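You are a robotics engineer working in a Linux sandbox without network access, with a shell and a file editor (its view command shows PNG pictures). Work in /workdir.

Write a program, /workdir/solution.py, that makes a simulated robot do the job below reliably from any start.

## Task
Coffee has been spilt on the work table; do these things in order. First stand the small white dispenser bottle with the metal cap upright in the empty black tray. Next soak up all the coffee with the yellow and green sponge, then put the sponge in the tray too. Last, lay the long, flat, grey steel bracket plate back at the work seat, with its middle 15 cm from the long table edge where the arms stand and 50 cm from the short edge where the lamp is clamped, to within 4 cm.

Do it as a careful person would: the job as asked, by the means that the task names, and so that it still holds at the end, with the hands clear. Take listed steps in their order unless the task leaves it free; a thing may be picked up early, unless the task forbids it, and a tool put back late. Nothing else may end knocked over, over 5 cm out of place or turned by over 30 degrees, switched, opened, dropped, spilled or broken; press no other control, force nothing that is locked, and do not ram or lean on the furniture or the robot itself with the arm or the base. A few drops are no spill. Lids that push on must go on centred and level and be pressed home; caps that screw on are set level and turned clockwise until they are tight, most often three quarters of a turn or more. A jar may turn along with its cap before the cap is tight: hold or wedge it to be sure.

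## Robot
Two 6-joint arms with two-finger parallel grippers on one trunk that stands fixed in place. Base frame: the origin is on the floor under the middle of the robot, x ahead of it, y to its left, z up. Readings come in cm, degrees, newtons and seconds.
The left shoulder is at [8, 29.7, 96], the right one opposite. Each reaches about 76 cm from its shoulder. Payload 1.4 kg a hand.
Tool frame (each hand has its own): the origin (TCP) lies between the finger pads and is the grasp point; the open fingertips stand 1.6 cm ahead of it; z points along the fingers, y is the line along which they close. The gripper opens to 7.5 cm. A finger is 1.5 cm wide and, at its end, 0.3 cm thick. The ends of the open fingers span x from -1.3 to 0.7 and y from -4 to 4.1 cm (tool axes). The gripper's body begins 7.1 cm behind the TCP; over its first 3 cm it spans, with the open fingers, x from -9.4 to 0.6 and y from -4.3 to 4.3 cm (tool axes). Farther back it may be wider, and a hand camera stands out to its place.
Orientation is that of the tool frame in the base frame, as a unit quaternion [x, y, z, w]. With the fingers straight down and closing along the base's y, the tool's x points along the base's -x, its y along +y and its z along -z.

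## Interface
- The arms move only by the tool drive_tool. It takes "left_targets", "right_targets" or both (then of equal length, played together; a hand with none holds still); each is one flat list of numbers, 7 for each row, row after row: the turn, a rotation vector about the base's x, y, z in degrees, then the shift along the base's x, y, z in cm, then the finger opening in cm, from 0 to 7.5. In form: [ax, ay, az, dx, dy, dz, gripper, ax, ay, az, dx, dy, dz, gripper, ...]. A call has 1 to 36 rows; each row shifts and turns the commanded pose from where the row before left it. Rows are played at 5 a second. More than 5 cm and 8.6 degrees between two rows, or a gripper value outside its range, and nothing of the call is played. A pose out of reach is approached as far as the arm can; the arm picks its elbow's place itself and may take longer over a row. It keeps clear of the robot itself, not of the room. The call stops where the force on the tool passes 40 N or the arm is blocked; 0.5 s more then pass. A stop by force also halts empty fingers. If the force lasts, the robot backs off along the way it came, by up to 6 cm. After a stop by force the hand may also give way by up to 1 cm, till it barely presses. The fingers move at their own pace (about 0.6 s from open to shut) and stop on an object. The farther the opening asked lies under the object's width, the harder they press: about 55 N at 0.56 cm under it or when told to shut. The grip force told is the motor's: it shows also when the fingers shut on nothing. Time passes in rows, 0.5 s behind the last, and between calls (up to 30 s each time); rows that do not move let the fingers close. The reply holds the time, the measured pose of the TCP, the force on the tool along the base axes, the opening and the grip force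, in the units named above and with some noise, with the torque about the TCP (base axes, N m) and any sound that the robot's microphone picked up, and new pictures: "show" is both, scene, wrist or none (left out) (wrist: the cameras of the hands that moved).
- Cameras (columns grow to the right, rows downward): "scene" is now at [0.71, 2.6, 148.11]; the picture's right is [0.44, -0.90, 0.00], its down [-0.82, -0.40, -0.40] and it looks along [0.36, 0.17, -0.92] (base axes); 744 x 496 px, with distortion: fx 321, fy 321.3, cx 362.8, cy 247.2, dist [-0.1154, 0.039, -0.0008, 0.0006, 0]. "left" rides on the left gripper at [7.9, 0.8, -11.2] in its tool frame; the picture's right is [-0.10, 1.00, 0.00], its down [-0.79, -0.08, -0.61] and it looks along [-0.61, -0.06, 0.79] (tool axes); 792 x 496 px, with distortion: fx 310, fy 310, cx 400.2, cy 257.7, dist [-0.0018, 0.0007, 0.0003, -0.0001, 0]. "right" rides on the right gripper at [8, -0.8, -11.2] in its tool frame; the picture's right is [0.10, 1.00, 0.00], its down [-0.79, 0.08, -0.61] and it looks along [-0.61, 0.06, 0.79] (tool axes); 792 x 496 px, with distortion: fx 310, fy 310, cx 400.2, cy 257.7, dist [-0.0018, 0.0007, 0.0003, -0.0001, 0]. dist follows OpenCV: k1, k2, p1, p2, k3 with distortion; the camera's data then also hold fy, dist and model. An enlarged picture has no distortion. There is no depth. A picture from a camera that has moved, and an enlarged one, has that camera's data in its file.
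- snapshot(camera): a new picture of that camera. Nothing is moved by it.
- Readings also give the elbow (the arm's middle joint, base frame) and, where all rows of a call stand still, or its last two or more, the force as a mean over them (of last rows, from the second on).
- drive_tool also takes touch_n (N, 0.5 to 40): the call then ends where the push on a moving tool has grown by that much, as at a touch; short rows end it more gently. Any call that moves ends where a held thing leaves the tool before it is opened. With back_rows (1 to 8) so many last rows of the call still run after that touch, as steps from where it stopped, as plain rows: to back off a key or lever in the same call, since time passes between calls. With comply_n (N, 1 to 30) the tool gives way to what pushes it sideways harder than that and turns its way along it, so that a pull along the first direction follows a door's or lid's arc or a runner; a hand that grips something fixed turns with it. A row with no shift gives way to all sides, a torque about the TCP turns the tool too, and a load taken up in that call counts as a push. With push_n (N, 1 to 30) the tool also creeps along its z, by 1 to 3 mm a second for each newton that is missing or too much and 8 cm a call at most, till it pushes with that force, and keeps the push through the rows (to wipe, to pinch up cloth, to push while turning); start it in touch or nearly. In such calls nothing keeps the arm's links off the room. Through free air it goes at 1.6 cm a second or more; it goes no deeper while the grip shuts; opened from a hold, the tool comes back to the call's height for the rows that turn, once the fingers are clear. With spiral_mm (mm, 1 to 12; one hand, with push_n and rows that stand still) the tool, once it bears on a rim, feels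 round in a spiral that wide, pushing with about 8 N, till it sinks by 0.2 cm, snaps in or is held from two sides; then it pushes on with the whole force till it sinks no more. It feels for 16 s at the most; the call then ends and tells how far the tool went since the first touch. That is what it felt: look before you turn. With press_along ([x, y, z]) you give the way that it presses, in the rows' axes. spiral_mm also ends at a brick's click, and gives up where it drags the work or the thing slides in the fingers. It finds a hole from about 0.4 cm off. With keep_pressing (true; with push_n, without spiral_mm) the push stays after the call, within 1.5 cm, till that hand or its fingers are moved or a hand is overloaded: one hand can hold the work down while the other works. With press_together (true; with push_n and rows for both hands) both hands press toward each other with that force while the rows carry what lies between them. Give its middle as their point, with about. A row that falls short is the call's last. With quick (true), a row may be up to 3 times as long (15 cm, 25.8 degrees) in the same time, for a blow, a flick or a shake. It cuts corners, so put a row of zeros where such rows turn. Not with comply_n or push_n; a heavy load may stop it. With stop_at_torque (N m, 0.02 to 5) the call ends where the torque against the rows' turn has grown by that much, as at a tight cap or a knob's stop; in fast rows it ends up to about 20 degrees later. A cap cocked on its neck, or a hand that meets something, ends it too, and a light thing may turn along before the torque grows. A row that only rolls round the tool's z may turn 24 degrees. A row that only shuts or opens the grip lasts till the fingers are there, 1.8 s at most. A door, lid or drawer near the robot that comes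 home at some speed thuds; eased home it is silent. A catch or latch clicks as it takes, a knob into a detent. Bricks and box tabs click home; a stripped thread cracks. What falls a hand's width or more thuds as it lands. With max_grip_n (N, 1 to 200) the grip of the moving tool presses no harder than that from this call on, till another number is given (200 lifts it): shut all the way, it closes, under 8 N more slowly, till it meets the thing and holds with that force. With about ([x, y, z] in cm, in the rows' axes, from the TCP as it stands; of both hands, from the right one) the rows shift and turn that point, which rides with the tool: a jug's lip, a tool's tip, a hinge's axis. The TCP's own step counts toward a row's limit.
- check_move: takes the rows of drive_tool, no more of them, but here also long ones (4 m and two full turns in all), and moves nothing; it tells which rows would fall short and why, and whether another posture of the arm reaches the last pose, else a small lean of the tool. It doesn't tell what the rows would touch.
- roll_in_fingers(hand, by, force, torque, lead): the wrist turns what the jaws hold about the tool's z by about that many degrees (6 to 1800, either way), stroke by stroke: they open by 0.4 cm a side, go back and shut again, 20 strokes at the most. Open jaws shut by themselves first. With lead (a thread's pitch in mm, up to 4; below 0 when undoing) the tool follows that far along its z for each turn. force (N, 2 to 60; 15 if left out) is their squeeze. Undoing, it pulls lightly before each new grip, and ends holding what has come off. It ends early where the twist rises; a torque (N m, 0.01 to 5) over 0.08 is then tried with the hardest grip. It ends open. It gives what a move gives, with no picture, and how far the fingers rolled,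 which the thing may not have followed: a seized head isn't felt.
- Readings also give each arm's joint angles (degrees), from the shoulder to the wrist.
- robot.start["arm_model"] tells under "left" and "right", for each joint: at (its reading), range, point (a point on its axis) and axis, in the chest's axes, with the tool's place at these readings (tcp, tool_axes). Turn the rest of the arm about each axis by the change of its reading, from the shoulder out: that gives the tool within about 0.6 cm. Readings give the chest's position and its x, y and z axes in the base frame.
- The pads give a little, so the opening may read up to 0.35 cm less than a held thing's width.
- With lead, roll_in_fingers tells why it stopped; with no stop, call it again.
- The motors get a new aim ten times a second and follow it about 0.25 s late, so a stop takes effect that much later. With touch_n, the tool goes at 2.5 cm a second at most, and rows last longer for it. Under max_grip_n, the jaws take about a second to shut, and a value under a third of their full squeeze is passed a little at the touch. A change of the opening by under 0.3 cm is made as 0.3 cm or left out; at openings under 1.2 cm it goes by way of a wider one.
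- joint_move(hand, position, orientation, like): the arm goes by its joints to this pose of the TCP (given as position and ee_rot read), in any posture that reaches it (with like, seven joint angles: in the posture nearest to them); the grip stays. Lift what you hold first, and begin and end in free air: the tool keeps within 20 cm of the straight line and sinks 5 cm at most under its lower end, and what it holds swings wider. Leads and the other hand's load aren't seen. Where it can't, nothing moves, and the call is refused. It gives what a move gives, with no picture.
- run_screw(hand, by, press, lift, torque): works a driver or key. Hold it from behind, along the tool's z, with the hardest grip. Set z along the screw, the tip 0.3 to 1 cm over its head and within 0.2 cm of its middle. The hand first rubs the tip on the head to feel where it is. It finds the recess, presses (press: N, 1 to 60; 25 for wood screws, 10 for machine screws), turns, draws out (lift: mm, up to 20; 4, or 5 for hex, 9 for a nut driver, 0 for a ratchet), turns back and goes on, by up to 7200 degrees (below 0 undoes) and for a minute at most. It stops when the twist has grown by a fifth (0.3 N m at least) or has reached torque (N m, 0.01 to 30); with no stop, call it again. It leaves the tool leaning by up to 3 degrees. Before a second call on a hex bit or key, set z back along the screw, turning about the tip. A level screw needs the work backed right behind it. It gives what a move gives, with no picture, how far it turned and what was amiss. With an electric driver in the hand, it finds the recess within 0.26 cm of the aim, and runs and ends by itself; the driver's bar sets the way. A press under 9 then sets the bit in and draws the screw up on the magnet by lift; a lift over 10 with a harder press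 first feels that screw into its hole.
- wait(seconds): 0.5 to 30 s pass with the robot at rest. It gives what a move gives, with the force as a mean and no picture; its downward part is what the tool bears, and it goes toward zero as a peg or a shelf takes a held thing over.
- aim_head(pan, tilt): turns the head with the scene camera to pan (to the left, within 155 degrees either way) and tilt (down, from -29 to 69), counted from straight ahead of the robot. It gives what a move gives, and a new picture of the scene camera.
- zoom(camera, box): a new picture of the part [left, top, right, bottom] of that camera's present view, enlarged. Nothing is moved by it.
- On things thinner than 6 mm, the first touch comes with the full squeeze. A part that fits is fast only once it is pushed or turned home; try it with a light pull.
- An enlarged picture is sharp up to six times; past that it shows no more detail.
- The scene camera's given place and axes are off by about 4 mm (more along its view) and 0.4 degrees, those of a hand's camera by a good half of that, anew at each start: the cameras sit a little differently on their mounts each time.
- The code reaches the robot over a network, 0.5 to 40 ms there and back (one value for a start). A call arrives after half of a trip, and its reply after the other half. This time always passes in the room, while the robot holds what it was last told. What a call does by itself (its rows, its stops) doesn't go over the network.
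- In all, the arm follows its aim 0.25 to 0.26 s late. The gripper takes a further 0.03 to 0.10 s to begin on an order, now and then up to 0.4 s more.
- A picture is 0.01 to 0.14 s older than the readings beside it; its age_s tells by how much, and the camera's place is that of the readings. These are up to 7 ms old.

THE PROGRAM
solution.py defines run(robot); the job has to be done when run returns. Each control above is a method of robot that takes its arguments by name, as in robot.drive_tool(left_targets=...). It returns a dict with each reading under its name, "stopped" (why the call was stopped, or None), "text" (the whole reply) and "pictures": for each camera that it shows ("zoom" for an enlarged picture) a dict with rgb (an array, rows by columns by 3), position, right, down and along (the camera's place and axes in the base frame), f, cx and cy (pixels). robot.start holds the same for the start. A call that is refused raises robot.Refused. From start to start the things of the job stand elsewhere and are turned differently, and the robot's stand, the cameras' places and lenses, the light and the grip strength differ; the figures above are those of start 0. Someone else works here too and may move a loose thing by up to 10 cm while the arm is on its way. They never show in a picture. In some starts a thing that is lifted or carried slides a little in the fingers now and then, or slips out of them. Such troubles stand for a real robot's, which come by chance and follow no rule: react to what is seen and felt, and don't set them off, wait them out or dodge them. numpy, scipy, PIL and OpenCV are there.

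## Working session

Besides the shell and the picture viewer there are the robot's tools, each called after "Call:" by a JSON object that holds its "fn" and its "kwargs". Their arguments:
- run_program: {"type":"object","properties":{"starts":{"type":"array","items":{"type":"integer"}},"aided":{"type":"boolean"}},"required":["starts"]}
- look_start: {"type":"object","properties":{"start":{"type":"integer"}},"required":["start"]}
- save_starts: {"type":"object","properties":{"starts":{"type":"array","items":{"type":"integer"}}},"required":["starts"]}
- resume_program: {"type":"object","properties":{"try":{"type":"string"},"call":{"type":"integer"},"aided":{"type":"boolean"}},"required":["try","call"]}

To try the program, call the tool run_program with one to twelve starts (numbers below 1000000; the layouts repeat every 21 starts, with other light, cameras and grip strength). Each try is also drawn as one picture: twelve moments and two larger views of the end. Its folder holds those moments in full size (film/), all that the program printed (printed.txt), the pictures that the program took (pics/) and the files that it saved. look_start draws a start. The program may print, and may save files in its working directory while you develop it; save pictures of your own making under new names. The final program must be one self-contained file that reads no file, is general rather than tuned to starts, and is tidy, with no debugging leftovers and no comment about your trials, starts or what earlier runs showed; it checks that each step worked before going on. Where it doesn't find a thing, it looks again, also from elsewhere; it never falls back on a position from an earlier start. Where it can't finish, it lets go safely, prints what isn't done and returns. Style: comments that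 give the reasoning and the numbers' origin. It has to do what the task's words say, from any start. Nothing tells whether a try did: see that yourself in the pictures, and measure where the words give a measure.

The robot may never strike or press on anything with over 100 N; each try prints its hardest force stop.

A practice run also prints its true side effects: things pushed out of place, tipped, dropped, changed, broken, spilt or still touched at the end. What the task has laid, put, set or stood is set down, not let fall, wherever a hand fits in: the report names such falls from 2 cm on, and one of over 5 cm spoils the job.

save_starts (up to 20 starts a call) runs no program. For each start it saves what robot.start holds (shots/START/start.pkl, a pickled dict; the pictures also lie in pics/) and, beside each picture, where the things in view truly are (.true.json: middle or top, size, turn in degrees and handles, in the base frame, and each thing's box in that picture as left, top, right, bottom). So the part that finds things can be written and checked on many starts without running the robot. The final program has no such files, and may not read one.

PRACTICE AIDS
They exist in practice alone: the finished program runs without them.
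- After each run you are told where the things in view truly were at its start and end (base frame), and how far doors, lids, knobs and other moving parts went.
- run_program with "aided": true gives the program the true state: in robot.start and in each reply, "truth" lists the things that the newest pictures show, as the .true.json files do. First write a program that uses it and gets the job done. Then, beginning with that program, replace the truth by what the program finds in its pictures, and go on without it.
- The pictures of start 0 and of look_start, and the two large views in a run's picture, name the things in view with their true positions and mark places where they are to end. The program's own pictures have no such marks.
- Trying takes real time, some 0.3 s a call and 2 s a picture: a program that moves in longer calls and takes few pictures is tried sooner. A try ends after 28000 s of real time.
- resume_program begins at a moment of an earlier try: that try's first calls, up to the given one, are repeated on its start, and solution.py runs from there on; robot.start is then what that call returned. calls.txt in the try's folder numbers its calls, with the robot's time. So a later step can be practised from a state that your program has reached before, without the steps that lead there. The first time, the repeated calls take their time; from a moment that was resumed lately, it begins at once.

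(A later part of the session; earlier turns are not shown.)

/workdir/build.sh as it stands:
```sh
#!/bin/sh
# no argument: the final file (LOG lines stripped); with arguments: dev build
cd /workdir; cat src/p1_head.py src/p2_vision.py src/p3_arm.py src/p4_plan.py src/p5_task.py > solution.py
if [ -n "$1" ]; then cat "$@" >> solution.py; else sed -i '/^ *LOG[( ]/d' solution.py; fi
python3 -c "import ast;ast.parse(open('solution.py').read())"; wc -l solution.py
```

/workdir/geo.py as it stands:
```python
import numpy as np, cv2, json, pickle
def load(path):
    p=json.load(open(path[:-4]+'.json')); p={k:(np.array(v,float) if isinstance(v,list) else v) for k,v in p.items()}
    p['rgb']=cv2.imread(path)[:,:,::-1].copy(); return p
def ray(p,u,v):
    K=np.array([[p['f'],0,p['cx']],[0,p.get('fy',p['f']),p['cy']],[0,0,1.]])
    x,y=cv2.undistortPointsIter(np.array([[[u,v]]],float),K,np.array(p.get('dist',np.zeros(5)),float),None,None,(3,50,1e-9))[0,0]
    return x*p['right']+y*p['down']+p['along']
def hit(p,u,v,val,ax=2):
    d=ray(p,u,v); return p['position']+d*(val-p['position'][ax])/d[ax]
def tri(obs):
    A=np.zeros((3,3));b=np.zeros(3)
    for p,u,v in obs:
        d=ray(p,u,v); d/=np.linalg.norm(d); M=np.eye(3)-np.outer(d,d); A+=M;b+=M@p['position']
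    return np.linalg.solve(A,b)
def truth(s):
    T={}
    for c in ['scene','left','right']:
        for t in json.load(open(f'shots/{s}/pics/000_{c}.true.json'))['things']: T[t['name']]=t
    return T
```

```bash
cd /workdir; for d in runs/045_*; do echo "== $d"; f=$(find $d -name log.txt | head -1); awk '/lowered/{n=0; on=1} on{n++; if(/fit sponge (left|right)|CLING|  sight/ && n<9) print; if(n>8) on=0} /UPSET/{print}' $f; done; python3 film.py 045
```

```text
== runs/045_start432
UPSET the bottle is no longer where it was
  fit sponge left 0.88
  sight None [-3.6 -1.8 -5.   0.5 -0.4  1.3]
== runs/045_start433
UPSET the left hand has lost its hold
  fit sponge left 0.93
  sight -0.19 [-0.5 -1.2 -0.1  0.3 -0.4  0.6]
== runs/045_start434
  fit sponge left 0.92
  sight None [-2.8 -1.8 -6.2  0.8 -0.9  0.7]
== runs/045_start435
UPSET the bottle is no longer where it was
  fit sponge left 0.93
  sight -0.11 [-0.3  0.2 -2.4  0.4 -0.2  0.7]
== runs/045_start436
  fit sponge left 0.94
  sight 0.28 [ 0.1  2.6  6.  -1.   0.2 -0. ]
== runs/045_start437
  fit sponge left 0.95
  sight -0.12 [ 0.3 -0.4  1.6 -0.3  0.2  0.5]
== runs/045_start438
  fit sponge left 0.97
  sight None [-0.8 -0.2  2.1 -0.4  0.2  0.8]
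== runs/045_start439
  fit sponge left 0.95
  sight None [-2.2  0.   0.5  1.6 -0.5  0.5]
== runs/045_start440
UPSET the bottle is no longer where it was
  fit sponge left 0.88
  sight None [-0.2  0.4 -7.9 -0.5 -2.   0.7]
```

View /workdir/v/a.png

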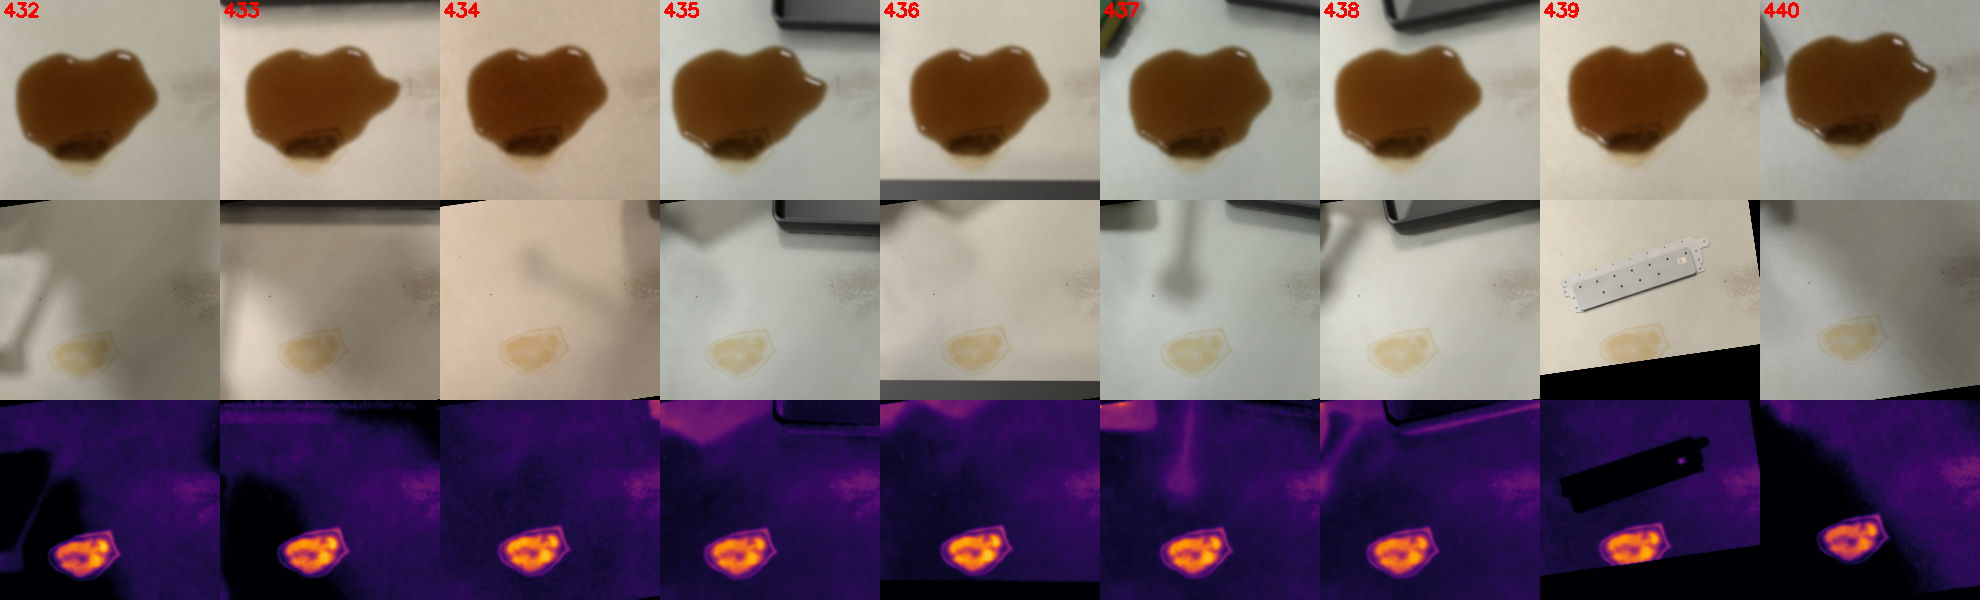

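```bash
cd /workdir && ./build.sh && python3 lint.py; awk 'length>110' solution.py; grep -n 'LOG\|truth\|open(' solution.py; cp solution.py v/final_046.py; rm -rf v/src_run046; cp -r src v/src_run046; sed -n '/def let_go/,/def recover/p' solution.py; grep -n '#' solution.py | grep -i 'start\|trial\|run \|earlier\|tried\|tries'
```

```text
1552 solution.py
undefined set()
    def let_go(self):
        """Lowers the hand until what it may hold is borne, opens it and backs away."""
        arm, name, wide = self.arm, self.held, HOLD[self.held].wide
        arm.hold = None
        laden = arm.width > 0.1 and arm.squeeze > 1.5
        if laden:
            pressed = arm.lower()
            arm.move(shift(z=pressed) @ arm.goal, within=8)          # else the freed hand would jump down
        if arm.width > 0.1:          # empty fingers stay shut, lest they knock over what they have lost
            arm.fingers(wide)
        self.table.things[name] = resting(name, arm.pose @ inverse(self.grip))
        self.arm = self.held = self.grip = None
        release = arm.pose
        arm.move(release @ shift(z=-HOVER), pace=1.0)
        arm.opening = wide
        # The soft sponge may catch on a fingertip and rise with it. Going down again strips it off.
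        for _ in range(2 if laden and name == "sponge" else 0):
            if self.sight(arm, name, self.table.things[name], 2.5, (-8, 0, 8)) is not None:
                break
            arm.move(release @ shift(z=-2), release @ shift(z=-HOVER), pace=1.0)

    def recover(self):
1150:TRIES = 8                       # for each step
```

Call:
{"fn": "run_program", "kwargs": {"starts": [441,442,443,444,445,446,447,448,449,450,451,452]}}

```text
start 441: the program ran to its end; ended at 442 s after 416 calls; force stops 0; side effects: none; picture: runs/046_start441/film.png
truly, at the start (base frame, cm): alcohol dispenser middle [48.8, -15.7, 79.6], turned 11.0 degrees; parts tray top [54.4, 10.7, 75.4], turned -8.0 degrees; sponge middle [49.4, 39.6, 76.6]; steel bracket middle [38.4, -9.6, 75.1], turned -165.0 degrees; stained table front top [30.0, 17.0, 75.0], turned -90.0 degrees; black parts tray middle [54.4, 10.7, 76.1], turned -8.0 degrees; pliers middle [34.9, 47.8, 75.8], turned -178.0 degrees; lamp switch middle [47.5, -23.6, 78.2], turned to 12.0 degrees (shut -12.0, open 12.0); insulating tape middle [70.0, 26.3, 75.9], turned -90.0 degrees; keyboard flat lead middle [36.7, 59.6, 77.7], turned to -0.1 degrees (shut -25.0, open 150.0); torch middle [72.0, 14.3, 77.2], turned -90.0 degrees; keyboard flat lead end middle [42.0, 61.4, 78.3], turned to -0.0 degrees (shut -25.0, open 150.0)
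truly, at the end (base frame, cm): alcohol dispenser middle [59.2, 5.0, 80.0], turned 53.0 degrees; parts tray top [53.9, 10.2, 75.4], turned -9.0 degrees; sponge middle [49.7, 10.7, 77.0]; steel bracket middle [34.2, 20.0, 75.1], turned -169.0 degrees; stained table front top [30.0, 17.0, 75.0], turned -90.0 degrees; keyboard flat lead middle [36.7, 59.6, 77.7], turned to -0.1 degrees (shut -25.0, open 150.0); keyboard flat lead end middle [42.0, 61.4, 78.3], turned to -0.0 degrees (shut -25.0, open 150.0); big flat screwdriver middle [36.3, 76.0, 77.0], turned 65.0 degrees; pliers middle [34.9, 47.8, 75.8], turned -178.0 degrees; laptop top case middle [37.1, 74.0, 75.6], turned -90.0 degrees; new laptop keyboard middle [40.2, 74.3, 75.6], turned -90.0 degrees; steel pry tool middle [50.4, 70.6, 75.4], turned -92.0 degrees; silicone repair mat middle [45.7, 73.3, 75.4], turned -90.0 degrees; tweezers arm middle [57.1, 65.4, 76.1], turned to -0.0 degrees (shut 0.0, open 3.0); steel tweezers middle [57.0, 64.9, 75.6], turned -94.0 degrees; plastic chip middle [54.5, 71.6, 75.3], turned -82.0 degrees
truly, parts that move: lamp switch turns from -12 (shut) to 12 (open) degrees: 12 at the start, 12 to 12 on the way, 12 at the end; keyboard flat lead turns from -25 (shut) to 150 (open) degrees: -0.1 at the start, -0.1 to -0.1 on the way, -0.1 at the end; keyboard flat lead end turns from -25 (shut) to 150 (open) degrees: -0 at the start, -0 to -0 on the way, -0 at the end; tweezers arm turns from 0 (shut) to 3 (open) degrees: -0 at the start, -0 to -0 on the way, -0 at the end
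Beginning the step again: the bottle is no longer where it was
The job is done.

start 442: the program ran to its end; ended at 449 s after 436 calls; force stops 1, the hardest at 40 N; side effects: none; picture: runs/046_start442/film.png
truly, at the start (base frame, cm): alcohol dispenser middle [50.0, -9.2, 79.6], turned 43.0 degrees; parts tray top [51.0, 15.8, 75.4], turned 100.0 degrees; sponge middle [56.6, 38.0, 76.6]; steel bracket middle [30.9, -11.2, 75.1], turned 73.0 degrees; stained table front top [30.0, 12.0, 75.0], turned -90.0 degrees; lamp switch middle [47.5, -28.6, 78.2], turned to 12.0 degrees (shut -12.0, open 12.0); black parts tray middle [51.0, 15.8, 76.1], turned 100.0 degrees; pliers middle [34.9, 42.8, 75.8], turned -178.0 degrees; keyboard flat lead middle [36.7, 54.6, 77.7], turned to -0.1 degrees (shut -25.0, open 150.0); keyboard flat lead end middle [42.0, 56.4, 78.3], turned to -0.0 degrees (shut -25.0, open 150.0); insulating tape middle [70.0, 26.8, 75.9], turned -90.0 degrees; torch middle [72.0, 14.8, 77.2], turned -90.0 degrees
truly, at the end (base frame, cm): alcohol dispenser middle [52.8, 10.5, 80.0], turned 10.0 degrees; parts tray top [51.0, 15.8, 75.4], turned 100.0 degrees; sponge middle [50.1, 20.3, 77.0]; steel bracket middle [34.6, 15.4, 75.1], turned 30.0 degrees; stained table front top [30.0, 12.0, 75.0], turned -90.0 degrees; keyboard flat lead middle [36.7, 54.6, 77.7], turned to -0.1 degrees (shut -25.0, open 150.0); big flat screwdriver middle [36.3, 71.0, 77.0], turned 65.0 degrees; keyboard flat lead end middle [42.0, 56.4, 78.3], turned to -0.0 degrees (shut -25.0, open 150.0); laptop top case middle [37.1, 69.0, 75.6], turned -90.0 degrees; new laptop keyboard middle [40.2, 69.3, 75.6], turned -90.0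 degrees; silicone repair mat middle [45.7, 68.3, 75.4], turned -90.0 degrees; steel pry tool middle [50.4, 65.6, 75.4], turned -92.0 degrees; pliers middle [34.9, 42.8, 75.8], turned -178.0 degrees; black plastic strip middle [52.2, 71.8, 75.7], turned -106.0 degrees; plastic chip middle [54.5, 66.6, 75.3], turned -82.0 degrees; tweezers arm middle [57.0, 60.4, 76.1], turned to -0.0 degrees (shut 0.0, open 3.0)
truly, parts that move: lamp switch turns from -12 (shut) to 12 (open) degrees: 12 at the start, 12 to 12 on the way, 12 at the end; keyboard flat lead turns from -25 (shut) to 150 (open) degrees: -0.1 at the start, -0.1 to -0.1 on the way, -0.1 at the end; keyboard flat lead end turns from -25 (shut) to 150 (open) degrees: -0 at the start, -0 to -0 on the way, -0 at the end; tweezers arm turns from 0 (shut) to 3 (open) degrees: -0 at the start, -0 to -0 on the way, -0 at the end; kitchen scale tare button slides from 0 (shut) to 2 (open) mm: -0 at the start, -0 to -0 on the way, -0 at the end
Beginning the step again: stopped in row 3 (left hand): the force on the tool passed its limit at 40 N (the readings are from after the stop); the commanded pose is now the measured one
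The job is done.

start 443: the program ran to its end; ended at 435 s after 409 calls; force stops 0; side effects: none; picture: runs/046_start443/film.png
truly, at the start (base frame, cm): alcohol dispenser middle [55.2, -21.6, 79.6], turned -63.0 degrees; parts tray top [52.6, -1.6, 75.4], turned 180.0 degrees; sponge middle [51.4, 20.8, 76.6]; steel bracket middle [34.1, -16.6, 75.1], turned 104.0 degrees; stained table front top [30.0, 12.0, 75.0], turned -90.0 degrees; lamp switch middle [47.5, -28.6, 78.2], turned to 12.0 degrees (shut -12.0, open 12.0); black parts tray middle [52.6, -1.6, 76.1], turned 180.0 degrees; pliers middle [34.9, 42.8, 75.8], turned -178.0 degrees
truly, at the end (base frame, cm): alcohol dispenser middle [58.1, -2.9, 80.0], turned 4.0 degrees; parts tray top [52.5, -1.5, 75.4], turned 180.0 degrees; sponge middle [47.9, -0.8, 77.0]; steel bracket middle [34.4, 15.2, 75.1], turned 112.0 degrees; stained table front top [30.0, 12.0, 75.0], turned -90.0 degrees; keyboard flat lead middle [36.7, 54.6, 77.7], turned to -0.1 degrees (shut -25.0, open 150.0); big flat screwdriver middle [36.3, 71.0, 77.0], turned 65.0 degrees; keyboard flat lead end middle [42.0, 56.4, 78.3], turned to -0.0 degrees (shut -25.0, open 150.0); laptop top case middle [37.1, 69.0, 75.6], turned -90.0 degrees; new laptop keyboard middle [40.2, 69.3, 75.6], turned -90.0 degrees; silicone repair mat middle [45.7, 68.3, 75.4], turned -90.0 degrees; steel pry tool middle [50.4, 65.6, 75.4], turned -92.0 degrees; pliers middle [34.9, 42.8, 75.8], turned -178.0 degrees; black plastic strip middle [52.2, 71.8, 75.7], turned -106.0 degrees; tweezers arm middle [57.0, 60.4, 76.1], turned to -0.0 degrees (shut 0.0, open 3.0); steel tweezers middle [57.0, 59.9, 75.6],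 turned -94.0 degrees
truly, parts that move: lamp switch turns from -12 (shut) to 12 (open) degrees: 12 at the start, 12 to 12 on the way, 12 at the end; tweezers arm turns from 0 (shut) to 3 (open) degrees: -0 at the start, -0 to -0 on the way, -0 at the end; keyboard flat lead end turns from -25 (shut) to 150 (open) degrees: -0 at the start, -0 to -0 on the way, -0 at the end; keyboard flat lead turns from -25 (shut) to 150 (open) degrees: -0.1 at the start, -0.1 to -0.1 on the way, -0.1 at the end
The job is done.

start 444: the program ran to its end; ended at 500 s after 456 calls; force stops 0; side effects: none; picture: runs/046_start444/film.png
truly, at the start (base frame, cm): alcohol dispenser middle [36.6, -26.4, 79.6], turned -77.0 degrees; parts tray top [50.0, 2.2, 75.4], turned -90.0 degrees; sponge middle [44.0, 28.2, 76.6]; steel bracket middle [29.9, -7.2, 75.1], turned 62.0 degrees; stained table front top [25.0, 17.0, 75.0], turned -90.0 degrees; lamp switch middle [42.5, -23.6, 78.2], turned to 12.0 degrees (shut -12.0, open 12.0); black parts tray middle [50.0, 2.2, 76.1], turned -90.0 degrees; pliers middle [29.9, 47.8, 75.8], turned -178.0 degrees
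truly, at the end (base frame, cm): alcohol dispenser middle [47.9, -4.3, 80.0], turned -95.0 degrees; parts tray top [50.0, 2.2, 75.4], turned -90.0 degrees; sponge middle [49.6, 4.9, 77.0]; steel bracket middle [29.5, 20.1, 75.1], turned 57.0 degrees; stained table front top [25.0, 17.0, 75.0], turned -90.0 degrees; keyboard flat lead end middle [37.0, 61.4, 78.3], turned to -0.0 degrees (shut -25.0, open 150.0); keyboard flat lead middle [31.7, 59.6, 77.7], turned to -0.1 degrees (shut -25.0, open 150.0); big flat screwdriver middle [31.3, 76.0, 77.0], turned 65.0 degrees; pliers middle [29.9, 47.8, 75.8], turned -178.0 degrees; laptop top case middle [32.1, 74.0, 75.6], turned -90.0 degrees; new laptop keyboard middle [35.2, 74.3, 75.6], turned -90.0 degrees; steel pry tool middle [45.4, 70.6, 75.4], turned -92.0 degrees; silicone repair mat middle [40.7, 73.3, 75.4], turned -90.0 degrees; tweezers arm middle [52.1, 65.4, 76.1], turned to -0.0 degrees (shut 0.0, open 3.0); steel tweezers middle [52.0, 64.9, 75.6], turned -94.0 degrees; plastic chip middle [49.5, 71.6, 75.3], turned -82.0 degrees
truly, parts that move: lamp switch turns from -12 (shut) to 12 (open) degrees: 12 at the start, 12 to 12 on the way, 12 at the end; keyboard flat lead turns from -25 (shut) to 150 (open) degrees: -0.1 at the start, -0.1 to -0.1 on the way, -0.1 at the end; tweezers arm turns from 0 (shut) to 3 (open) degrees: -0 at the start, -0 to -0 on the way, -0 at the end; keyboard flat lead end turns from -25 (shut) to 150 (open) degrees: -0 at the start, -0 to -0 on the way, -0 at the end
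Beginning the step again: the right hand has lost its hold
The job is done.

start 445: the program ran to its end; ended at 477 s after 443 calls; force stops 0; side effects: none; picture: runs/046_start445/film.png
truly, at the start (base frame, cm): alcohol dispenser middle [54.6, -15.0, 79.6], turned -48.0 degrees; parts tray top [52.8, 4.5, 75.4], turned 85.0 degrees; sponge middle [41.6, 28.2, 76.6]; steel bracket middle [33.8, -9.2, 75.1], turned 15.0 degrees; stained table front top [35.0, 12.0, 75.0], turned -90.0 degrees; lamp switch middle [52.5, -28.6, 78.2], turned to 12.0 degrees (shut -12.0, open 12.0); black parts tray middle [52.8, 4.5, 76.1], turned 85.0 degrees; pliers middle [39.9, 42.8, 75.8], turned -178.0 degrees
truly, at the end (base frame, cm): alcohol dispenser middle [52.9, -2.1, 80.0], turned -15.0 degrees; parts tray top [52.2, 4.4, 75.4], turned 86.0 degrees; sponge middle [53.2, 7.7, 77.0]; steel bracket middle [38.4, 15.0, 75.1], turned -2.0 degrees; stained table front top [35.0, 12.0, 75.0], turned -90.0 degrees; keyboard flat lead middle [41.7, 54.6, 77.7], turned to -0.1 degrees (shut -25.0, open 150.0); big flat screwdriver middle [41.3, 71.0, 77.0], turned 65.0 degrees; keyboard flat lead end middle [47.0, 56.4, 78.3], turned to -0.0 degrees (shut -25.0, open 150.0); laptop top case middle [42.1, 69.0, 75.6], turned -90.0 degrees; new laptop keyboard middle [45.2, 69.3, 75.6], turned -90.0 degrees; pliers middle [39.9, 42.8, 75.8], turned -178.0 degrees; silicone repair mat middle [50.7, 68.3, 75.4], turned -90.0 degrees; steel pry tool middle [55.4, 65.6, 75.4], turned -92.0 degrees; black plastic strip middle [57.2, 71.8, 75.7], turned -106.0 degrees; tweezers arm middle [62.0, 60.4, 76.1], turned to -0.0 degrees (shut 0.0, open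 3.0); steel tweezers middle [62.0, 59.9, 75.6], turned -94.0 degrees
truly, parts that move: lamp switch turns from -12 (shut) to 12 (open) degrees: 12 at the start, 12 to 12 on the way, 12 at the end; keyboard flat lead turns from -25 (shut) to 150 (open) degrees: -0.1 at the start, -0.1 to -0.1 on the way, -0.1 at the end; keyboard flat lead end turns from -25 (shut) to 150 (open) degrees: -0 at the start, -0 to -0 on the way, -0 at the end; tweezers arm turns from 0 (shut) to 3 (open) degrees: -0 at the start, -0 to -0 on the way, -0 at the end
The job is done.

start 446: the program ran to its end; ended at 611 s after 554 calls; force stops 0; side effects: none; picture: runs/046_start446/film.png
truly, at the start (base frame, cm): alcohol dispenser middle [54.7, -24.9, 79.6], turned -117.0 degrees; parts tray top [44.3, -3.4, 75.4], turned -159.0 degrees; sponge middle [54.0, 23.7, 76.6]; steel bracket middle [27.4, -22.0, 75.1], turned -89.0 degrees; stained table front top [25.0, 12.0, 75.0], turned -90.0 degrees; black parts tray middle [44.3, -3.4, 76.1], turned -159.0 degrees; lamp switch middle [42.5, -28.6, 78.2], turned to 12.0 degrees (shut -12.0, open 12.0); pliers middle [29.9, 42.8, 75.8], turned -178.0 degrees; insulating tape middle [65.0, 12.2, 75.9], turned -90.0 degrees; torch middle [67.0, 0.2, 77.2], turned -90.0 degrees
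truly, at the end (base frame, cm): alcohol dispenser middle [49.7, -1.8, 80.0], turned -72.0 degrees; parts tray top [44.3, -3.4, 75.4], turned -159.0 degrees; sponge middle [39.7, -5.5, 77.0]; steel bracket middle [29.9, 13.8, 75.1], turned -144.0 degrees; stained table front top [25.0, 12.0, 75.0], turned -90.0 degrees; keyboard flat lead end middle [37.0, 56.4, 78.3], turned to -0.0 degrees (shut -25.0, open 150.0); keyboard flat lead middle [31.7, 54.6, 77.7], turned to -0.1 degrees (shut -25.0, open 150.0); big flat screwdriver middle [31.3, 71.0, 77.0], turned 65.0 degrees; new laptop keyboard middle [35.2, 69.3, 75.6], turned -90.0 degrees; laptop top case middle [32.1, 69.0, 75.6], turned -90.0 degrees; steel pry tool middle [45.4, 65.6, 75.4], turned -92.0 degrees; silicone repair mat middle [40.7, 68.3, 75.4], turned -90.0 degrees; black plastic strip middle [47.2, 71.8, 75.7], turned -106.0 degrees; tweezers arm middle [52.0, 60.4, 76.1], turned to -0.0 degrees (shut 0.0, open 3.0); pliers middle [29.9, 42.8, 75.8], turned -178.0 degrees; steel tweezers middle [52.0, 59.9, 75.6], turned -94.0 degrees
truly, parts that move: lamp switch turns from -12 (shut) to 12 (open) degrees: 12 at the start, 12 to 12 on the way, 12 at the end; tweezers arm turns from 0 (shut) to 3 (open) degrees: -0 at the start, -0 to -0 on the way, -0 at the end; keyboard flat lead end turns from -25 (shut) to 150 (open) degrees: -0 at the start, -0 to -0 on the way, -0 at the end; keyboard flat lead turns from -25 (shut) to 150 (open) degrees: -0.1 at the start, -0.1 to -0.1 on the way, -0.1 at the end
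Beginning the step again: the bottle is no longer where it was
Beginning the step again: the left hand has lost its hold
The job is done.

start 447: the program ran to its end; ended at 433 s after 434 calls; force stops 0; side effects: none; picture: runs/046_start447/film.png
truly, at the start (base frame, cm): alcohol dispenser middle [40.4, -23.2, 79.6], turned -179.0 degrees; parts tray top [58.2, -8.3, 75.4], turned 88.0 degrees; sponge middle [60.4, 19.9, 76.6]; steel bracket middle [36.6, -11.4, 75.1], turned -145.0 degrees; stained table front top [30.0, 7.0, 75.0], turned -90.0 degrees; lamp switch middle [47.5, -33.6, 78.2], turned to 12.0 degrees (shut -12.0, open 12.0); pliers middle [34.9, 37.8, 75.8], turned -178.0 degrees; keyboard flat lead middle [36.7, 49.6, 77.7], turned to -0.1 degrees (shut -25.0, open 150.0); black parts tray middle [58.2, -8.3, 76.1], turned 88.0 degrees
truly, at the end (base frame, cm): alcohol dispenser middle [55.3, -14.8, 80.0], turned 179.0 degrees; parts tray top [58.2, -8.3, 75.4], turned 88.0 degrees; sponge middle [56.8, -5.5, 77.0]; steel bracket middle [35.4, 9.7, 75.1], turned -132.0 degrees; stained table front top [30.0, 7.0, 75.0], turned -90.0 degrees; big flat screwdriver middle [36.3, 66.0, 77.0], turned 65.0 degrees; laptop top case middle [37.1, 64.0, 75.6], turned -90.0 degrees; new laptop keyboard middle [40.2, 64.3, 75.6], turned -90.0 degrees; keyboard flat lead end middle [42.0, 51.4, 78.3], turned to -0.0 degrees (shut -25.0, open 150.0); keyboard flat lead middle [36.7, 49.6, 77.7], turned to -0.1 degrees (shut -25.0, open 150.0); silicone repair mat middle [45.7, 63.3, 75.4], turned -90.0 degrees; steel pry tool middle [50.4, 60.6, 75.4], turned -92.0 degrees; black plastic strip middle [52.2, 66.8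, 75.7], turned -106.0 degrees; pliers middle [34.9, 37.8, 75.8], turned -178.0 degrees; tweezers arm middle [57.0, 55.4, 76.1], turned to -0.0 degrees (shut 0.0, open 3.0); steel tweezers middle [57.0, 54.9, 75.6], turned -94.0 degrees
truly, parts that move: lamp switch turns from -12 (shut) to 12 (open) degrees: 12 at the start, 12 to 12 on the way, 12 at the end; keyboard flat lead turns from -25 (shut) to 150 (open) degrees: -0.1 at the start, -0.1 to -0.1 on the way, -0.1 at the end; keyboard flat lead end turns from -25 (shut) to 150 (open) degrees: -0 at the start, -0 to -0 on the way, -0 at the end; tweezers arm turns from 0 (shut) to 3 (open) degrees: -0 at the start, -0 to -0 on the way, -0 at the end
Beginning the step again: the bracket is no longer where it was
The job is done.

start 448: the program ran to its end; ended at 583 s after 552 calls; force stops 0; side effects: none; picture: runs/046_start448/film.png
truly, at the start (base frame, cm): alcohol dispenser middle [46.9, -26.9, 79.6], turned 6.0 degrees; parts tray top [53.7, -4.5, 75.4], turned 97.0 degrees; sponge middle [38.8, 18.5, 76.6]; steel bracket middle [36.5, -6.0, 75.1], turned -148.0 degrees; stained table front top [25.0, 7.0, 75.0], turned -90.0 degrees; lamp switch middle [42.5, -33.6, 78.2], turned to 12.0 degrees (shut -12.0, open 12.0); black parts tray middle [53.7, -4.5, 76.1], turned 97.0 degrees; pliers middle [29.9, 37.8, 75.8], turned -178.0 degrees; insulating tape middle [69.2, 12.0, 75.9], turned -90.0 degrees; torch middle [71.2, 0.0, 77.2], turned -90.0 degrees
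truly, at the end (base frame, cm): alcohol dispenser middle [52.7, -11.7, 80.0], turned 101.0 degrees; parts tray top [53.7, -4.5, 75.4], turned 97.0 degrees; sponge middle [53.8, 0.0, 77.0]; steel bracket middle [29.6, 9.7, 75.1], turned -129.0 degrees; stained table front top [25.0, 7.0, 75.0], turned -90.0 degrees; big flat screwdriver middle [31.3, 66.0, 77.0], turned 65.0 degrees; keyboard flat lead end middle [37.0, 51.4, 78.3], turned to -0.0 degrees (shut -25.0, open 150.0); new laptop keyboard middle [35.2, 64.3, 75.6], turned -90.0 degrees; keyboard flat lead middle [31.7, 49.6, 77.7], turned to -0.1 degrees (shut -25.0, open 150.0); laptop top case middle [32.1, 64.0, 75.6], turned -90.0 degrees; silicone repair mat middle [40.7, 63.3, 75.4], turned -90.0 degrees; steel pry tool middle [45.4, 60.6, 75.4], turned -92.0 degrees; black plastic strip middle [47.2, 66.8, 75.7], turned -106.0 degrees; tweezers arm middle [52.0, 55.4, 76.1], turned to -0.0 degrees (shut 0.0, open 3.0); steel tweezers middle [52.0, 54.9, 75.6], turned -94.0 degrees; grey plastic strip middle [53.2, 65.8, 75.6], turned -97.0 degrees
truly, parts that move: lamp switch turns from -12 (shut) to 12 (open) degrees: 12 at the start, 12 to 12 on the way, 12 at the end; tweezers arm turns from 0 (shut) to 3 (open) degrees: -0 at the start, -0 to -0 on the way, -0 at the end; keyboard flat lead end turns from -25 (shut) to 150 (open) degrees: -0 at the start, -0 to -0 on the way, -0 at the end; keyboard flat lead turns from -25 (shut) to 150 (open) degrees: -0.1 at the start, -0.1 to -0.1 on the way, -0.1 at the end
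The job is done.

start 449: the program ran to its end; ended at 413 s after 399 calls; force stops 0; side effects: none; picture: runs/046_start449/film.png
truly, at the start (base frame, cm): alcohol dispenser middle [55.7, -11.8, 79.6], turned 86.0 degrees; parts tray top [50.4, 10.8, 75.4], turned 103.0 degrees; sponge middle [41.2, 32.9, 76.6]; steel bracket middle [28.8, -14.4, 75.1], turned -31.0 degrees; stained table front top [30.0, 12.0, 75.0], turned -90.0 degrees; lamp switch middle [47.5, -28.5, 78.2], turned to 12.0 degrees (shut -12.0, open 12.0); black parts tray middle [50.4, 10.8, 76.1], turned 103.0 degrees; pliers middle [34.9, 42.8, 75.8], turned -178.0 degrees; keyboard flat lead middle [36.7, 54.7, 77.7], turned to -0.1 degrees (shut -25.0, open 150.0)
truly, at the end (base frame, cm): alcohol dispenser middle [49.1, 5.0, 80.0], turned 106.0 degrees; parts tray top [50.1, 11.3, 75.4], turned 104.0 degrees; sponge middle [49.4, 15.1, 77.0]; steel bracket middle [34.6, 14.5, 75.1], turned 9.0 degrees; stained table front top [30.0, 12.0, 75.0], turned -90.0 degrees; keyboard flat lead middle [36.7, 54.7, 77.7], turned to -0.1 degrees (shut -25.0, open 150.0); keyboard flat lead end middle [42.0, 56.5, 78.3], turned to -0.0 degrees (shut -25.0, open 150.0); big flat screwdriver middle [36.3, 71.0, 77.0], turned 65.0 degrees; laptop top case middle [37.1, 69.0, 75.6], turned -90.0 degrees; new laptop keyboard middle [40.2, 69.3, 75.6], turned -90.0 degrees; silicone repair mat middle [45.7, 68.3, 75.4], turned -90.0 degrees; steel pry tool middle [50.4, 65.6, 75.4], turned -92.0 degrees; pliers middle [34.9, 42.8, 75.8], turned -178.0 degrees; black plastic strip middle [52.2, 71.9, 75.7], turned -106.0 degrees; tweezers arm middle [57.0, 60.4,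 76.1], turned to -0.0 degrees (shut 0.0, open 3.0); steel tweezers middle [57.0, 59.9, 75.6], turned -94.0 degrees
truly, parts that move: lamp switch turns from -12 (shut) to 12 (open) degrees: 12 at the start, 12 to 12 on the way, 12 at the end; keyboard flat lead turns from -25 (shut) to 150 (open) degrees: -0.1 at the start, -0.1 to -0.1 on the way, -0.1 at the end; keyboard flat lead end turns from -25 (shut) to 150 (open) degrees: -0 at the start, -0 to -0 on the way, -0 at the end; tweezers arm turns from 0 (shut) to 3 (open) degrees: -0 at the start, -0 to -0 on the way, -0 at the end
Beginning the step again: the bottle is no longer where it was
The job is done.

start 450: the program ran to its end; ended at 450 s after 408 calls; force stops 0; side effects: none; picture: runs/046_start450/film.png
truly, at the start (base frame, cm): alcohol dispenser middle [43.4, -15.9, 79.6], turned -83.0 degrees; parts tray top [58.8, 6.5, 75.4], turned 174.0 degrees; sponge middle [46.5, 26.5, 76.6]; steel bracket middle [28.0, -0.5, 75.1], turned -1.0 degrees; stained table front top [35.0, 12.0, 75.0], turned -90.0 degrees; lamp switch middle [52.5, -28.6, 78.2], turned to 12.0 degrees (shut -12.0, open 12.0); pliers middle [39.9, 42.8, 75.8], turned -178.0 degrees; black parts tray middle [58.8, 6.5, 76.1], turned 174.0 degrees; keyboard flat lead middle [41.7, 54.6, 77.7], turned to -0.1 degrees (shut -25.0, open 150.0); keyboard flat lead end middle [47.0, 56.4, 78.3], turned to -0.0 degrees (shut -25.0, open 150.0)
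truly, at the end (base frame, cm): alcohol dispenser middle [63.0, 9.3, 80.0], turned -3.0 degrees; parts tray top [58.6, 5.6, 75.4], turned 175.0 degrees; sponge middle [53.0, 7.9, 77.0]; steel bracket middle [38.5, 14.9, 75.1], turned -3.0 degrees; stained table front top [35.0, 12.0, 75.0], turned -90.0 degrees; keyboard flat lead middle [41.7, 54.6, 77.7], turned to -0.1 degrees (shut -25.0, open 150.0); big flat screwdriver middle [41.3, 71.0, 77.0], turned 65.0 degrees; keyboard flat lead end middle [47.0, 56.4, 78.3], turned to -0.0 degrees (shut -25.0, open 150.0); laptop top case middle [42.1, 69.0, 75.6], turned -90.0 degrees; new laptop keyboard middle [45.2, 69.3, 75.6], turned -90.0 degrees; pliers middle [39.9, 42.8, 75.8], turned -178.0 degrees; silicone repair mat middle [50.7, 68.3, 75.4], turned -90.0 degrees; steel pry tool middle [55.4, 65.6, 75.4], turned -92.0 degrees; black plastic strip middle [57.2, 71.8, 75.7], turned -106.0 degrees; tweezers arm middle [62.0, 60.4, 76.1], turned to -0.0 degrees (shut 0.0, open 3.0); steel tweezers middle [62.0, 59.9, 75.6], turned -94.0 degrees
truly, parts that move: lamp switch turns from -12 (shut) to 12 (open) degrees: 12 at the start, 12 to 12 on the way, 12 at the end; keyboard flat lead turns from -25 (shut) to 150 (open) degrees: -0.1 at the start, -0.1 to -0.1 on the way, -0.1 at the end; keyboard flat lead end turns from -25 (shut) to 150 (open) degrees: -0 at the start, -0 to -0 on the way, -0 at the end; tweezers arm turns from 0 (shut) to 3 (open) degrees: -0 at the start, -0 to -0 on the way, -0 at the end
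The job is done.

start 451: the program ran to its end; ended at 393 s after 379 calls; force stops 0; side effects: none; picture: runs/046_start451/film.png
truly, at the start (base frame, cm): alcohol dispenser middle [49.3, -22.3, 79.6], turned -166.0 degrees; parts tray top [52.1, 12.0, 75.4], turned -106.0 degrees; sponge middle [48.4, 32.9, 76.6]; steel bracket middle [35.4, -15.2, 75.1], turned -137.0 degrees; stained table front top [30.0, 12.0, 75.0], turned -90.0 degrees; black parts tray middle [52.1, 12.0, 76.1], turned -106.0 degrees; pliers middle [34.9, 42.8, 75.8], turned -178.0 degrees; lamp switch middle [47.5, -28.6, 78.2], turned to 12.0 degrees (shut -12.0, open 12.0); insulating tape middle [70.0, 23.9, 75.9], turned -90.0 degrees; torch middle [72.0, 11.9, 77.2], turned -90.0 degrees; keyboard flat lead end middle [42.0, 56.4, 78.3], turned to -0.0 degrees (shut -25.0, open 150.0); small screwdriver middle [61.1, 55.5, 76.7], turned 84.0 degrees
truly, at the end (base frame, cm): alcohol dispenser middle [50.1, 4.9, 80.0], turned -18.0 degrees; parts tray top [52.1, 12.0, 75.4], turned -106.0 degrees; sponge middle [53.5, 15.8, 77.0]; steel bracket middle [34.6, 14.3, 75.1], turned -161.0 degrees; stained table front top [30.0, 12.0, 75.0], turned -90.0 degrees; keyboard flat lead middle [36.7, 54.6, 77.7], turned to -0.1 degrees (shut -25.0, open 150.0); keyboard flat lead end middle [42.0, 56.4, 78.3], turned to -0.0 degrees (shut -25.0, open 150.0); big flat screwdriver middle [36.3, 71.0, 77.0], turned 65.0 degrees; laptop top case middle [37.1, 69.0, 75.6], turned -90.0 degrees; new laptop keyboard middle [40.2, 69.3, 75.6], turned -90.0 degrees; pliers middle [34.9, 42.8, 75.8], turned -178.0 degrees; silicone repair mat middle [45.7, 68.3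, 75.4], turned -90.0 degrees; steel pry tool middle [50.4, 65.6, 75.4], turned -92.0 degrees; black plastic strip middle [52.2, 71.8, 75.7], turned -106.0 degrees; tweezers arm middle [57.0, 60.4, 76.1], turned to -0.0 degrees (shut 0.0, open 3.0); steel tweezers middle [57.0, 59.9, 75.6], turned -94.0 degrees
truly, parts that move: lamp switch turns from -12 (shut) to 12 (open) degrees: 12 at the start, 12 to 12 on the way, 12 at the end; keyboard flat lead end turns from -25 (shut) to 150 (open) degrees: -0 at the start, -0 to -0 on the way, -0 at the end; tweezers arm turns from 0 (shut) to 3 (open) degrees: -0 at the start, -0 to -0 on the way, -0 at the end; keyboard flat lead turns from -25 (shut) to 150 (open) degrees: -0.1 at the start, -0.1 to -0.1 on the way, -0.1 at the end
The job is done.

start 452: the program ran to its end; ended at 383 s after 382 calls; force stops 0; side effects: none; picture: runs/046_start452/film.png
truly, at the start (base frame, cm): alcohol dispenser middle [62.9, -16.0, 79.6], turned -73.0 degrees; parts tray top [57.8, 12.1, 75.4], turned 76.0 degrees; sponge middle [62.0, 34.2, 76.6]; steel bracket middle [47.6, -7.9, 75.1], turned -74.0 degrees; stained table front top [35.0, 12.0, 75.0], turned -90.0 degrees; lamp switch middle [52.5, -28.6, 78.2], turned to 12.0 degrees (shut -12.0, open 12.0); pliers middle [39.9, 42.8, 75.8], turned -178.0 degrees; black parts tray middle [57.8, 12.1, 76.1], turned 76.0 degrees; keyboard flat lead middle [41.7, 54.6, 77.7], turned to -0.1 degrees (shut -25.0, open 150.0); keyboard flat lead end middle [47.0, 56.4, 78.3], turned to -0.0 degrees (shut -25.0, open 150.0)
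truly, at the end (base frame, cm): alcohol dispenser middle [53.9, 5.7, 80.0], turned -58.0 degrees; parts tray top [57.8, 12.1, 75.4], turned 76.0 degrees; sponge middle [59.4, 16.6, 77.0]; steel bracket middle [39.7, 14.7, 75.1], turned -49.0 degrees; stained table front top [35.0, 12.0, 75.0], turned -90.0 degrees; keyboard flat lead middle [41.7, 54.6, 77.7], turned to -0.1 degrees (shut -25.0, open 150.0); big flat screwdriver middle [41.3, 71.0, 77.0], turned 65.0 degrees; keyboard flat lead end middle [47.0, 56.4, 78.3], turned to -0.0 degrees (shut -25.0, open 150.0); laptop top case middle [42.1, 69.0, 75.6], turned -90.0 degrees; new laptop keyboard middle [45.2, 69.3, 75.6], turned -90.0 degrees; pliers middle [39.9, 42.8, 75.8], turned -178.0 degrees; silicone repair mat middle [50.7, 68.3, 75.4], turned -90.0 degrees; steel pry tool middle [55.4, 65.6, 75.4], turned -92.0 degrees; black plastic strip middle [57.2, 71.8, 75.7], turned -106.0 degrees; tweezers arm middle [62.0, 60.4, 76.1], turned to -0.0 degrees (shut 0.0, open 3.0); steel tweezers middle [62.0, 59.9, 75.6], turned -94.0 degrees
truly, parts that move: lamp switch turns from -12 (shut) to 12 (open) degrees: 12 at the start, 12 to 12 on the way, 12 at the end; keyboard flat lead turns from -25 (shut) to 150 (open) degrees: -0.1 at the start, -0.1 to -0.1 on the way, -0.1 at the end; keyboard flat lead end turns from -25 (shut) to 150 (open) degrees: -0 at the start, -0 to -0 on the way, -0 at the end; tweezers arm turns from 0 (shut) to 3 (open) degrees: -0 at the start, -0 to -0 on the way, -0 at the end
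Beginning the step again: the bracket is no longer where it was
The job is done.
```

```bash
cd /workdir; python3 film.py 046; ls runs/046_start442 runs/046_start442/film; cat runs/046_start442/printed.txt; grep -n -v 'drive_tool$\|zoom$' runs/046_start442/calls.txt | head -40
```

```text
runs/046_start442:
calls.txt
film
film.png
pics
printed.txt
solution.py

runs/046_start442/film:
00_0s.png
01_24s.png
02_47s.png
03_63s.png
04_98s.png
05_123s.png
06_153s.png
07_189s.png
08_238s.png
09_296s.png
10_364s.png
11_449s.png
Beginning the step again: stopped in row 3 (left hand): the force on the tool passed its limit at 40 N (the readings are from after the stop); the commanded pose is now the measured one
The job is done.
4:4 6.2 s aim_head
9:9 14.2 s aim_head
```

View /workdir/v/a.png

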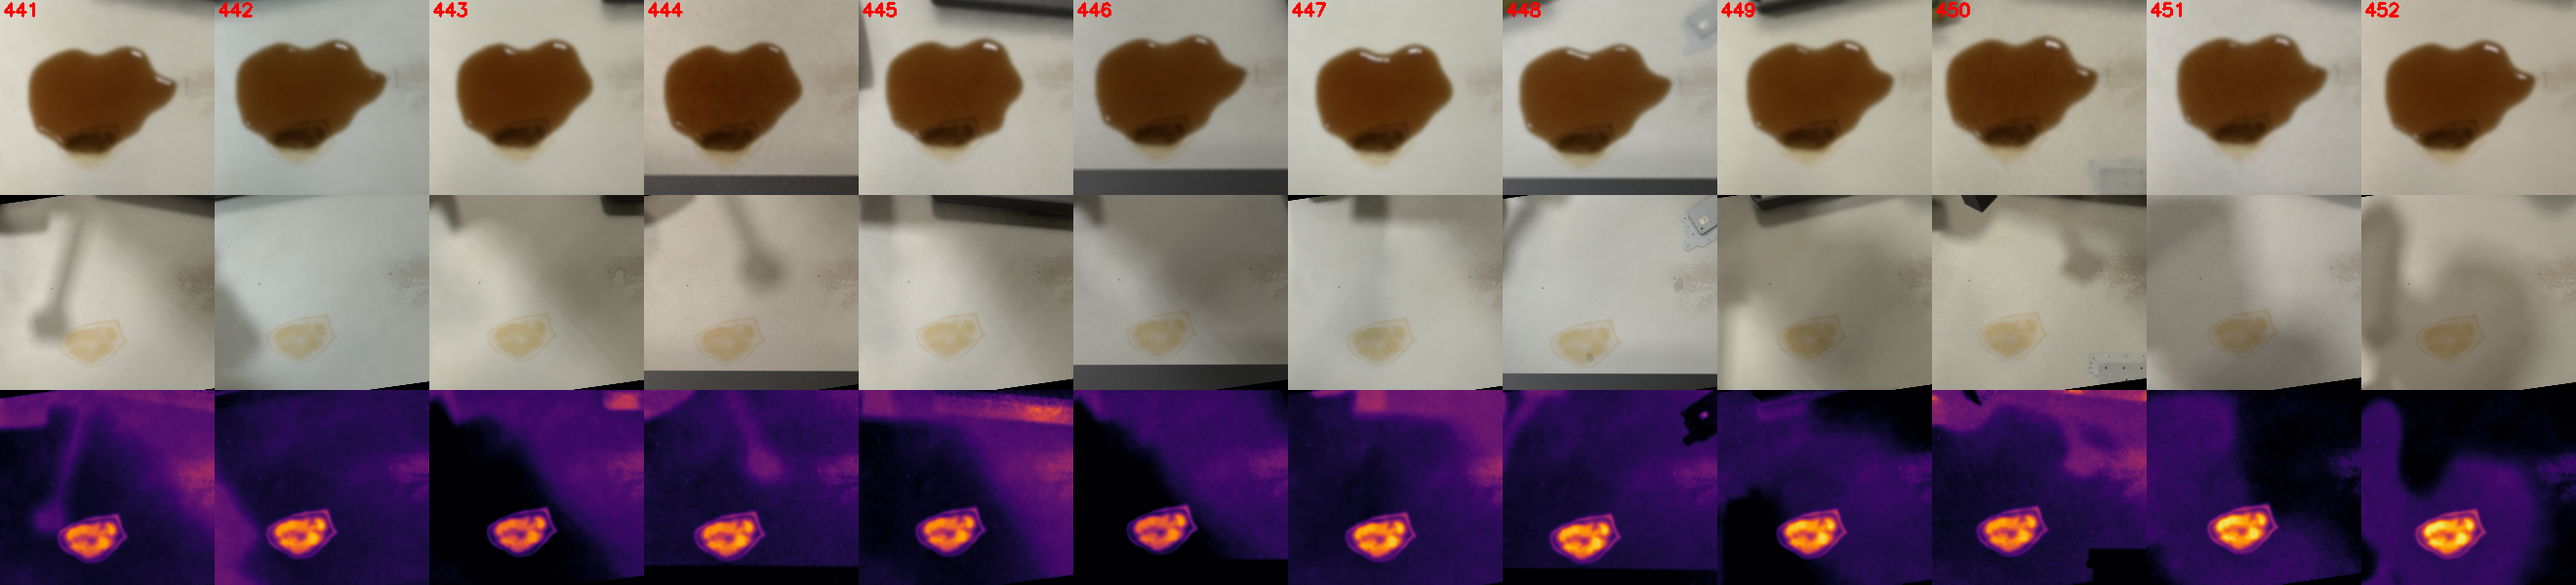

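View /workdir/runs/046_start442/film.png

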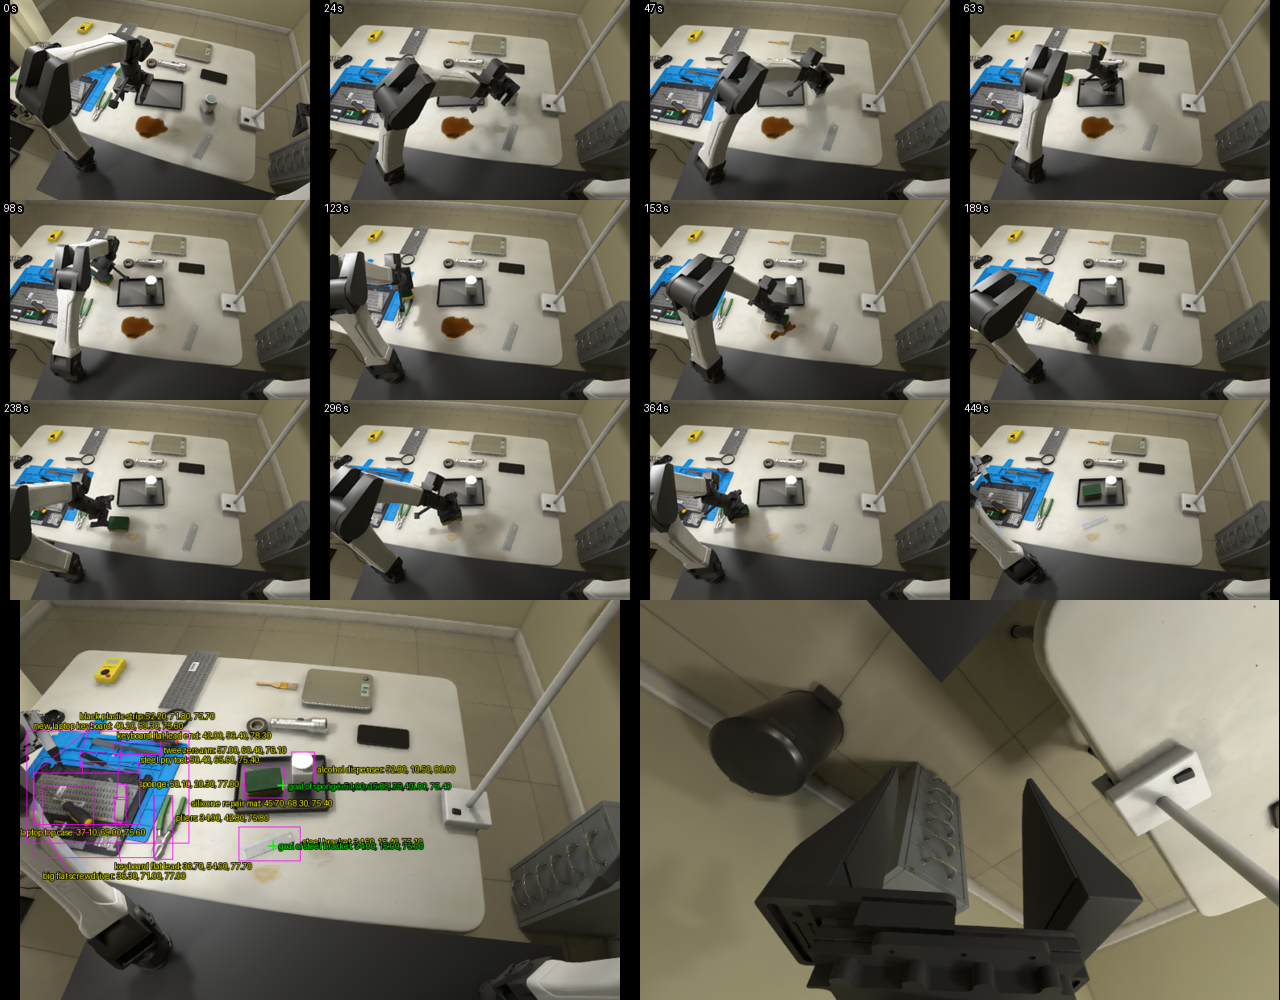

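```bash
cd /workdir && awk '$2>185 && $2<250' runs/046_start442/calls.txt | awk '{printf "%s:%s%s ", $1,$2,($4=="drive_tool"?"":"("$4")")} END{print ""}'; ls runs/046_start442/pics | wc -l; python3 - <<'E'
from PIL import Image
a=Image.open('runs/046_start444/film.png').crop((0,0,1280,600)); b=Image.open('runs/046_start446/film.png').crop((0,0,1280,600))
c=Image.new('RGB',(1280,1200)); c.paste(a,(0,0)); c.paste(b,(0,600)); c.save('v/b.png')
E
```

```text
176:186.0 177:187.1 178:188.2 179:189.3 180:190.5 181:191.6 182:192.7 183:193.9 184:195.0 185:195.9 186:196.8 187:198.0 188:199.1 189:200.2 190:201.4 191:202.5 192:203.6 193:204.7 194:205.9 195:207.0 196:208.9 197:209.7 198:210.4 199:212.4 200:213.7 201:214.4 202:215.7 203:216.8 204:219.0 205:220.2 206:221.3 207:222.0 208:222.7 209:223.5 210:224.2 211:224.9 212:225.7 213:226.4 214:227.1 215:227.8 216:228.6 217:229.3 218:230.0 219:230.8 220:231.5 221:232.2 222:232.9 223:233.7 224:234.4 225:235.7 226:238.2 227:238.3(zoom) 228:242.8 229:242.9(zoom) 230:243.1(zoom) 231:243.9(zoom) 232:244.2(zoom) 233:244.6(zoom) 234:245.1(zoom) 235:245.2(zoom) 
180
```

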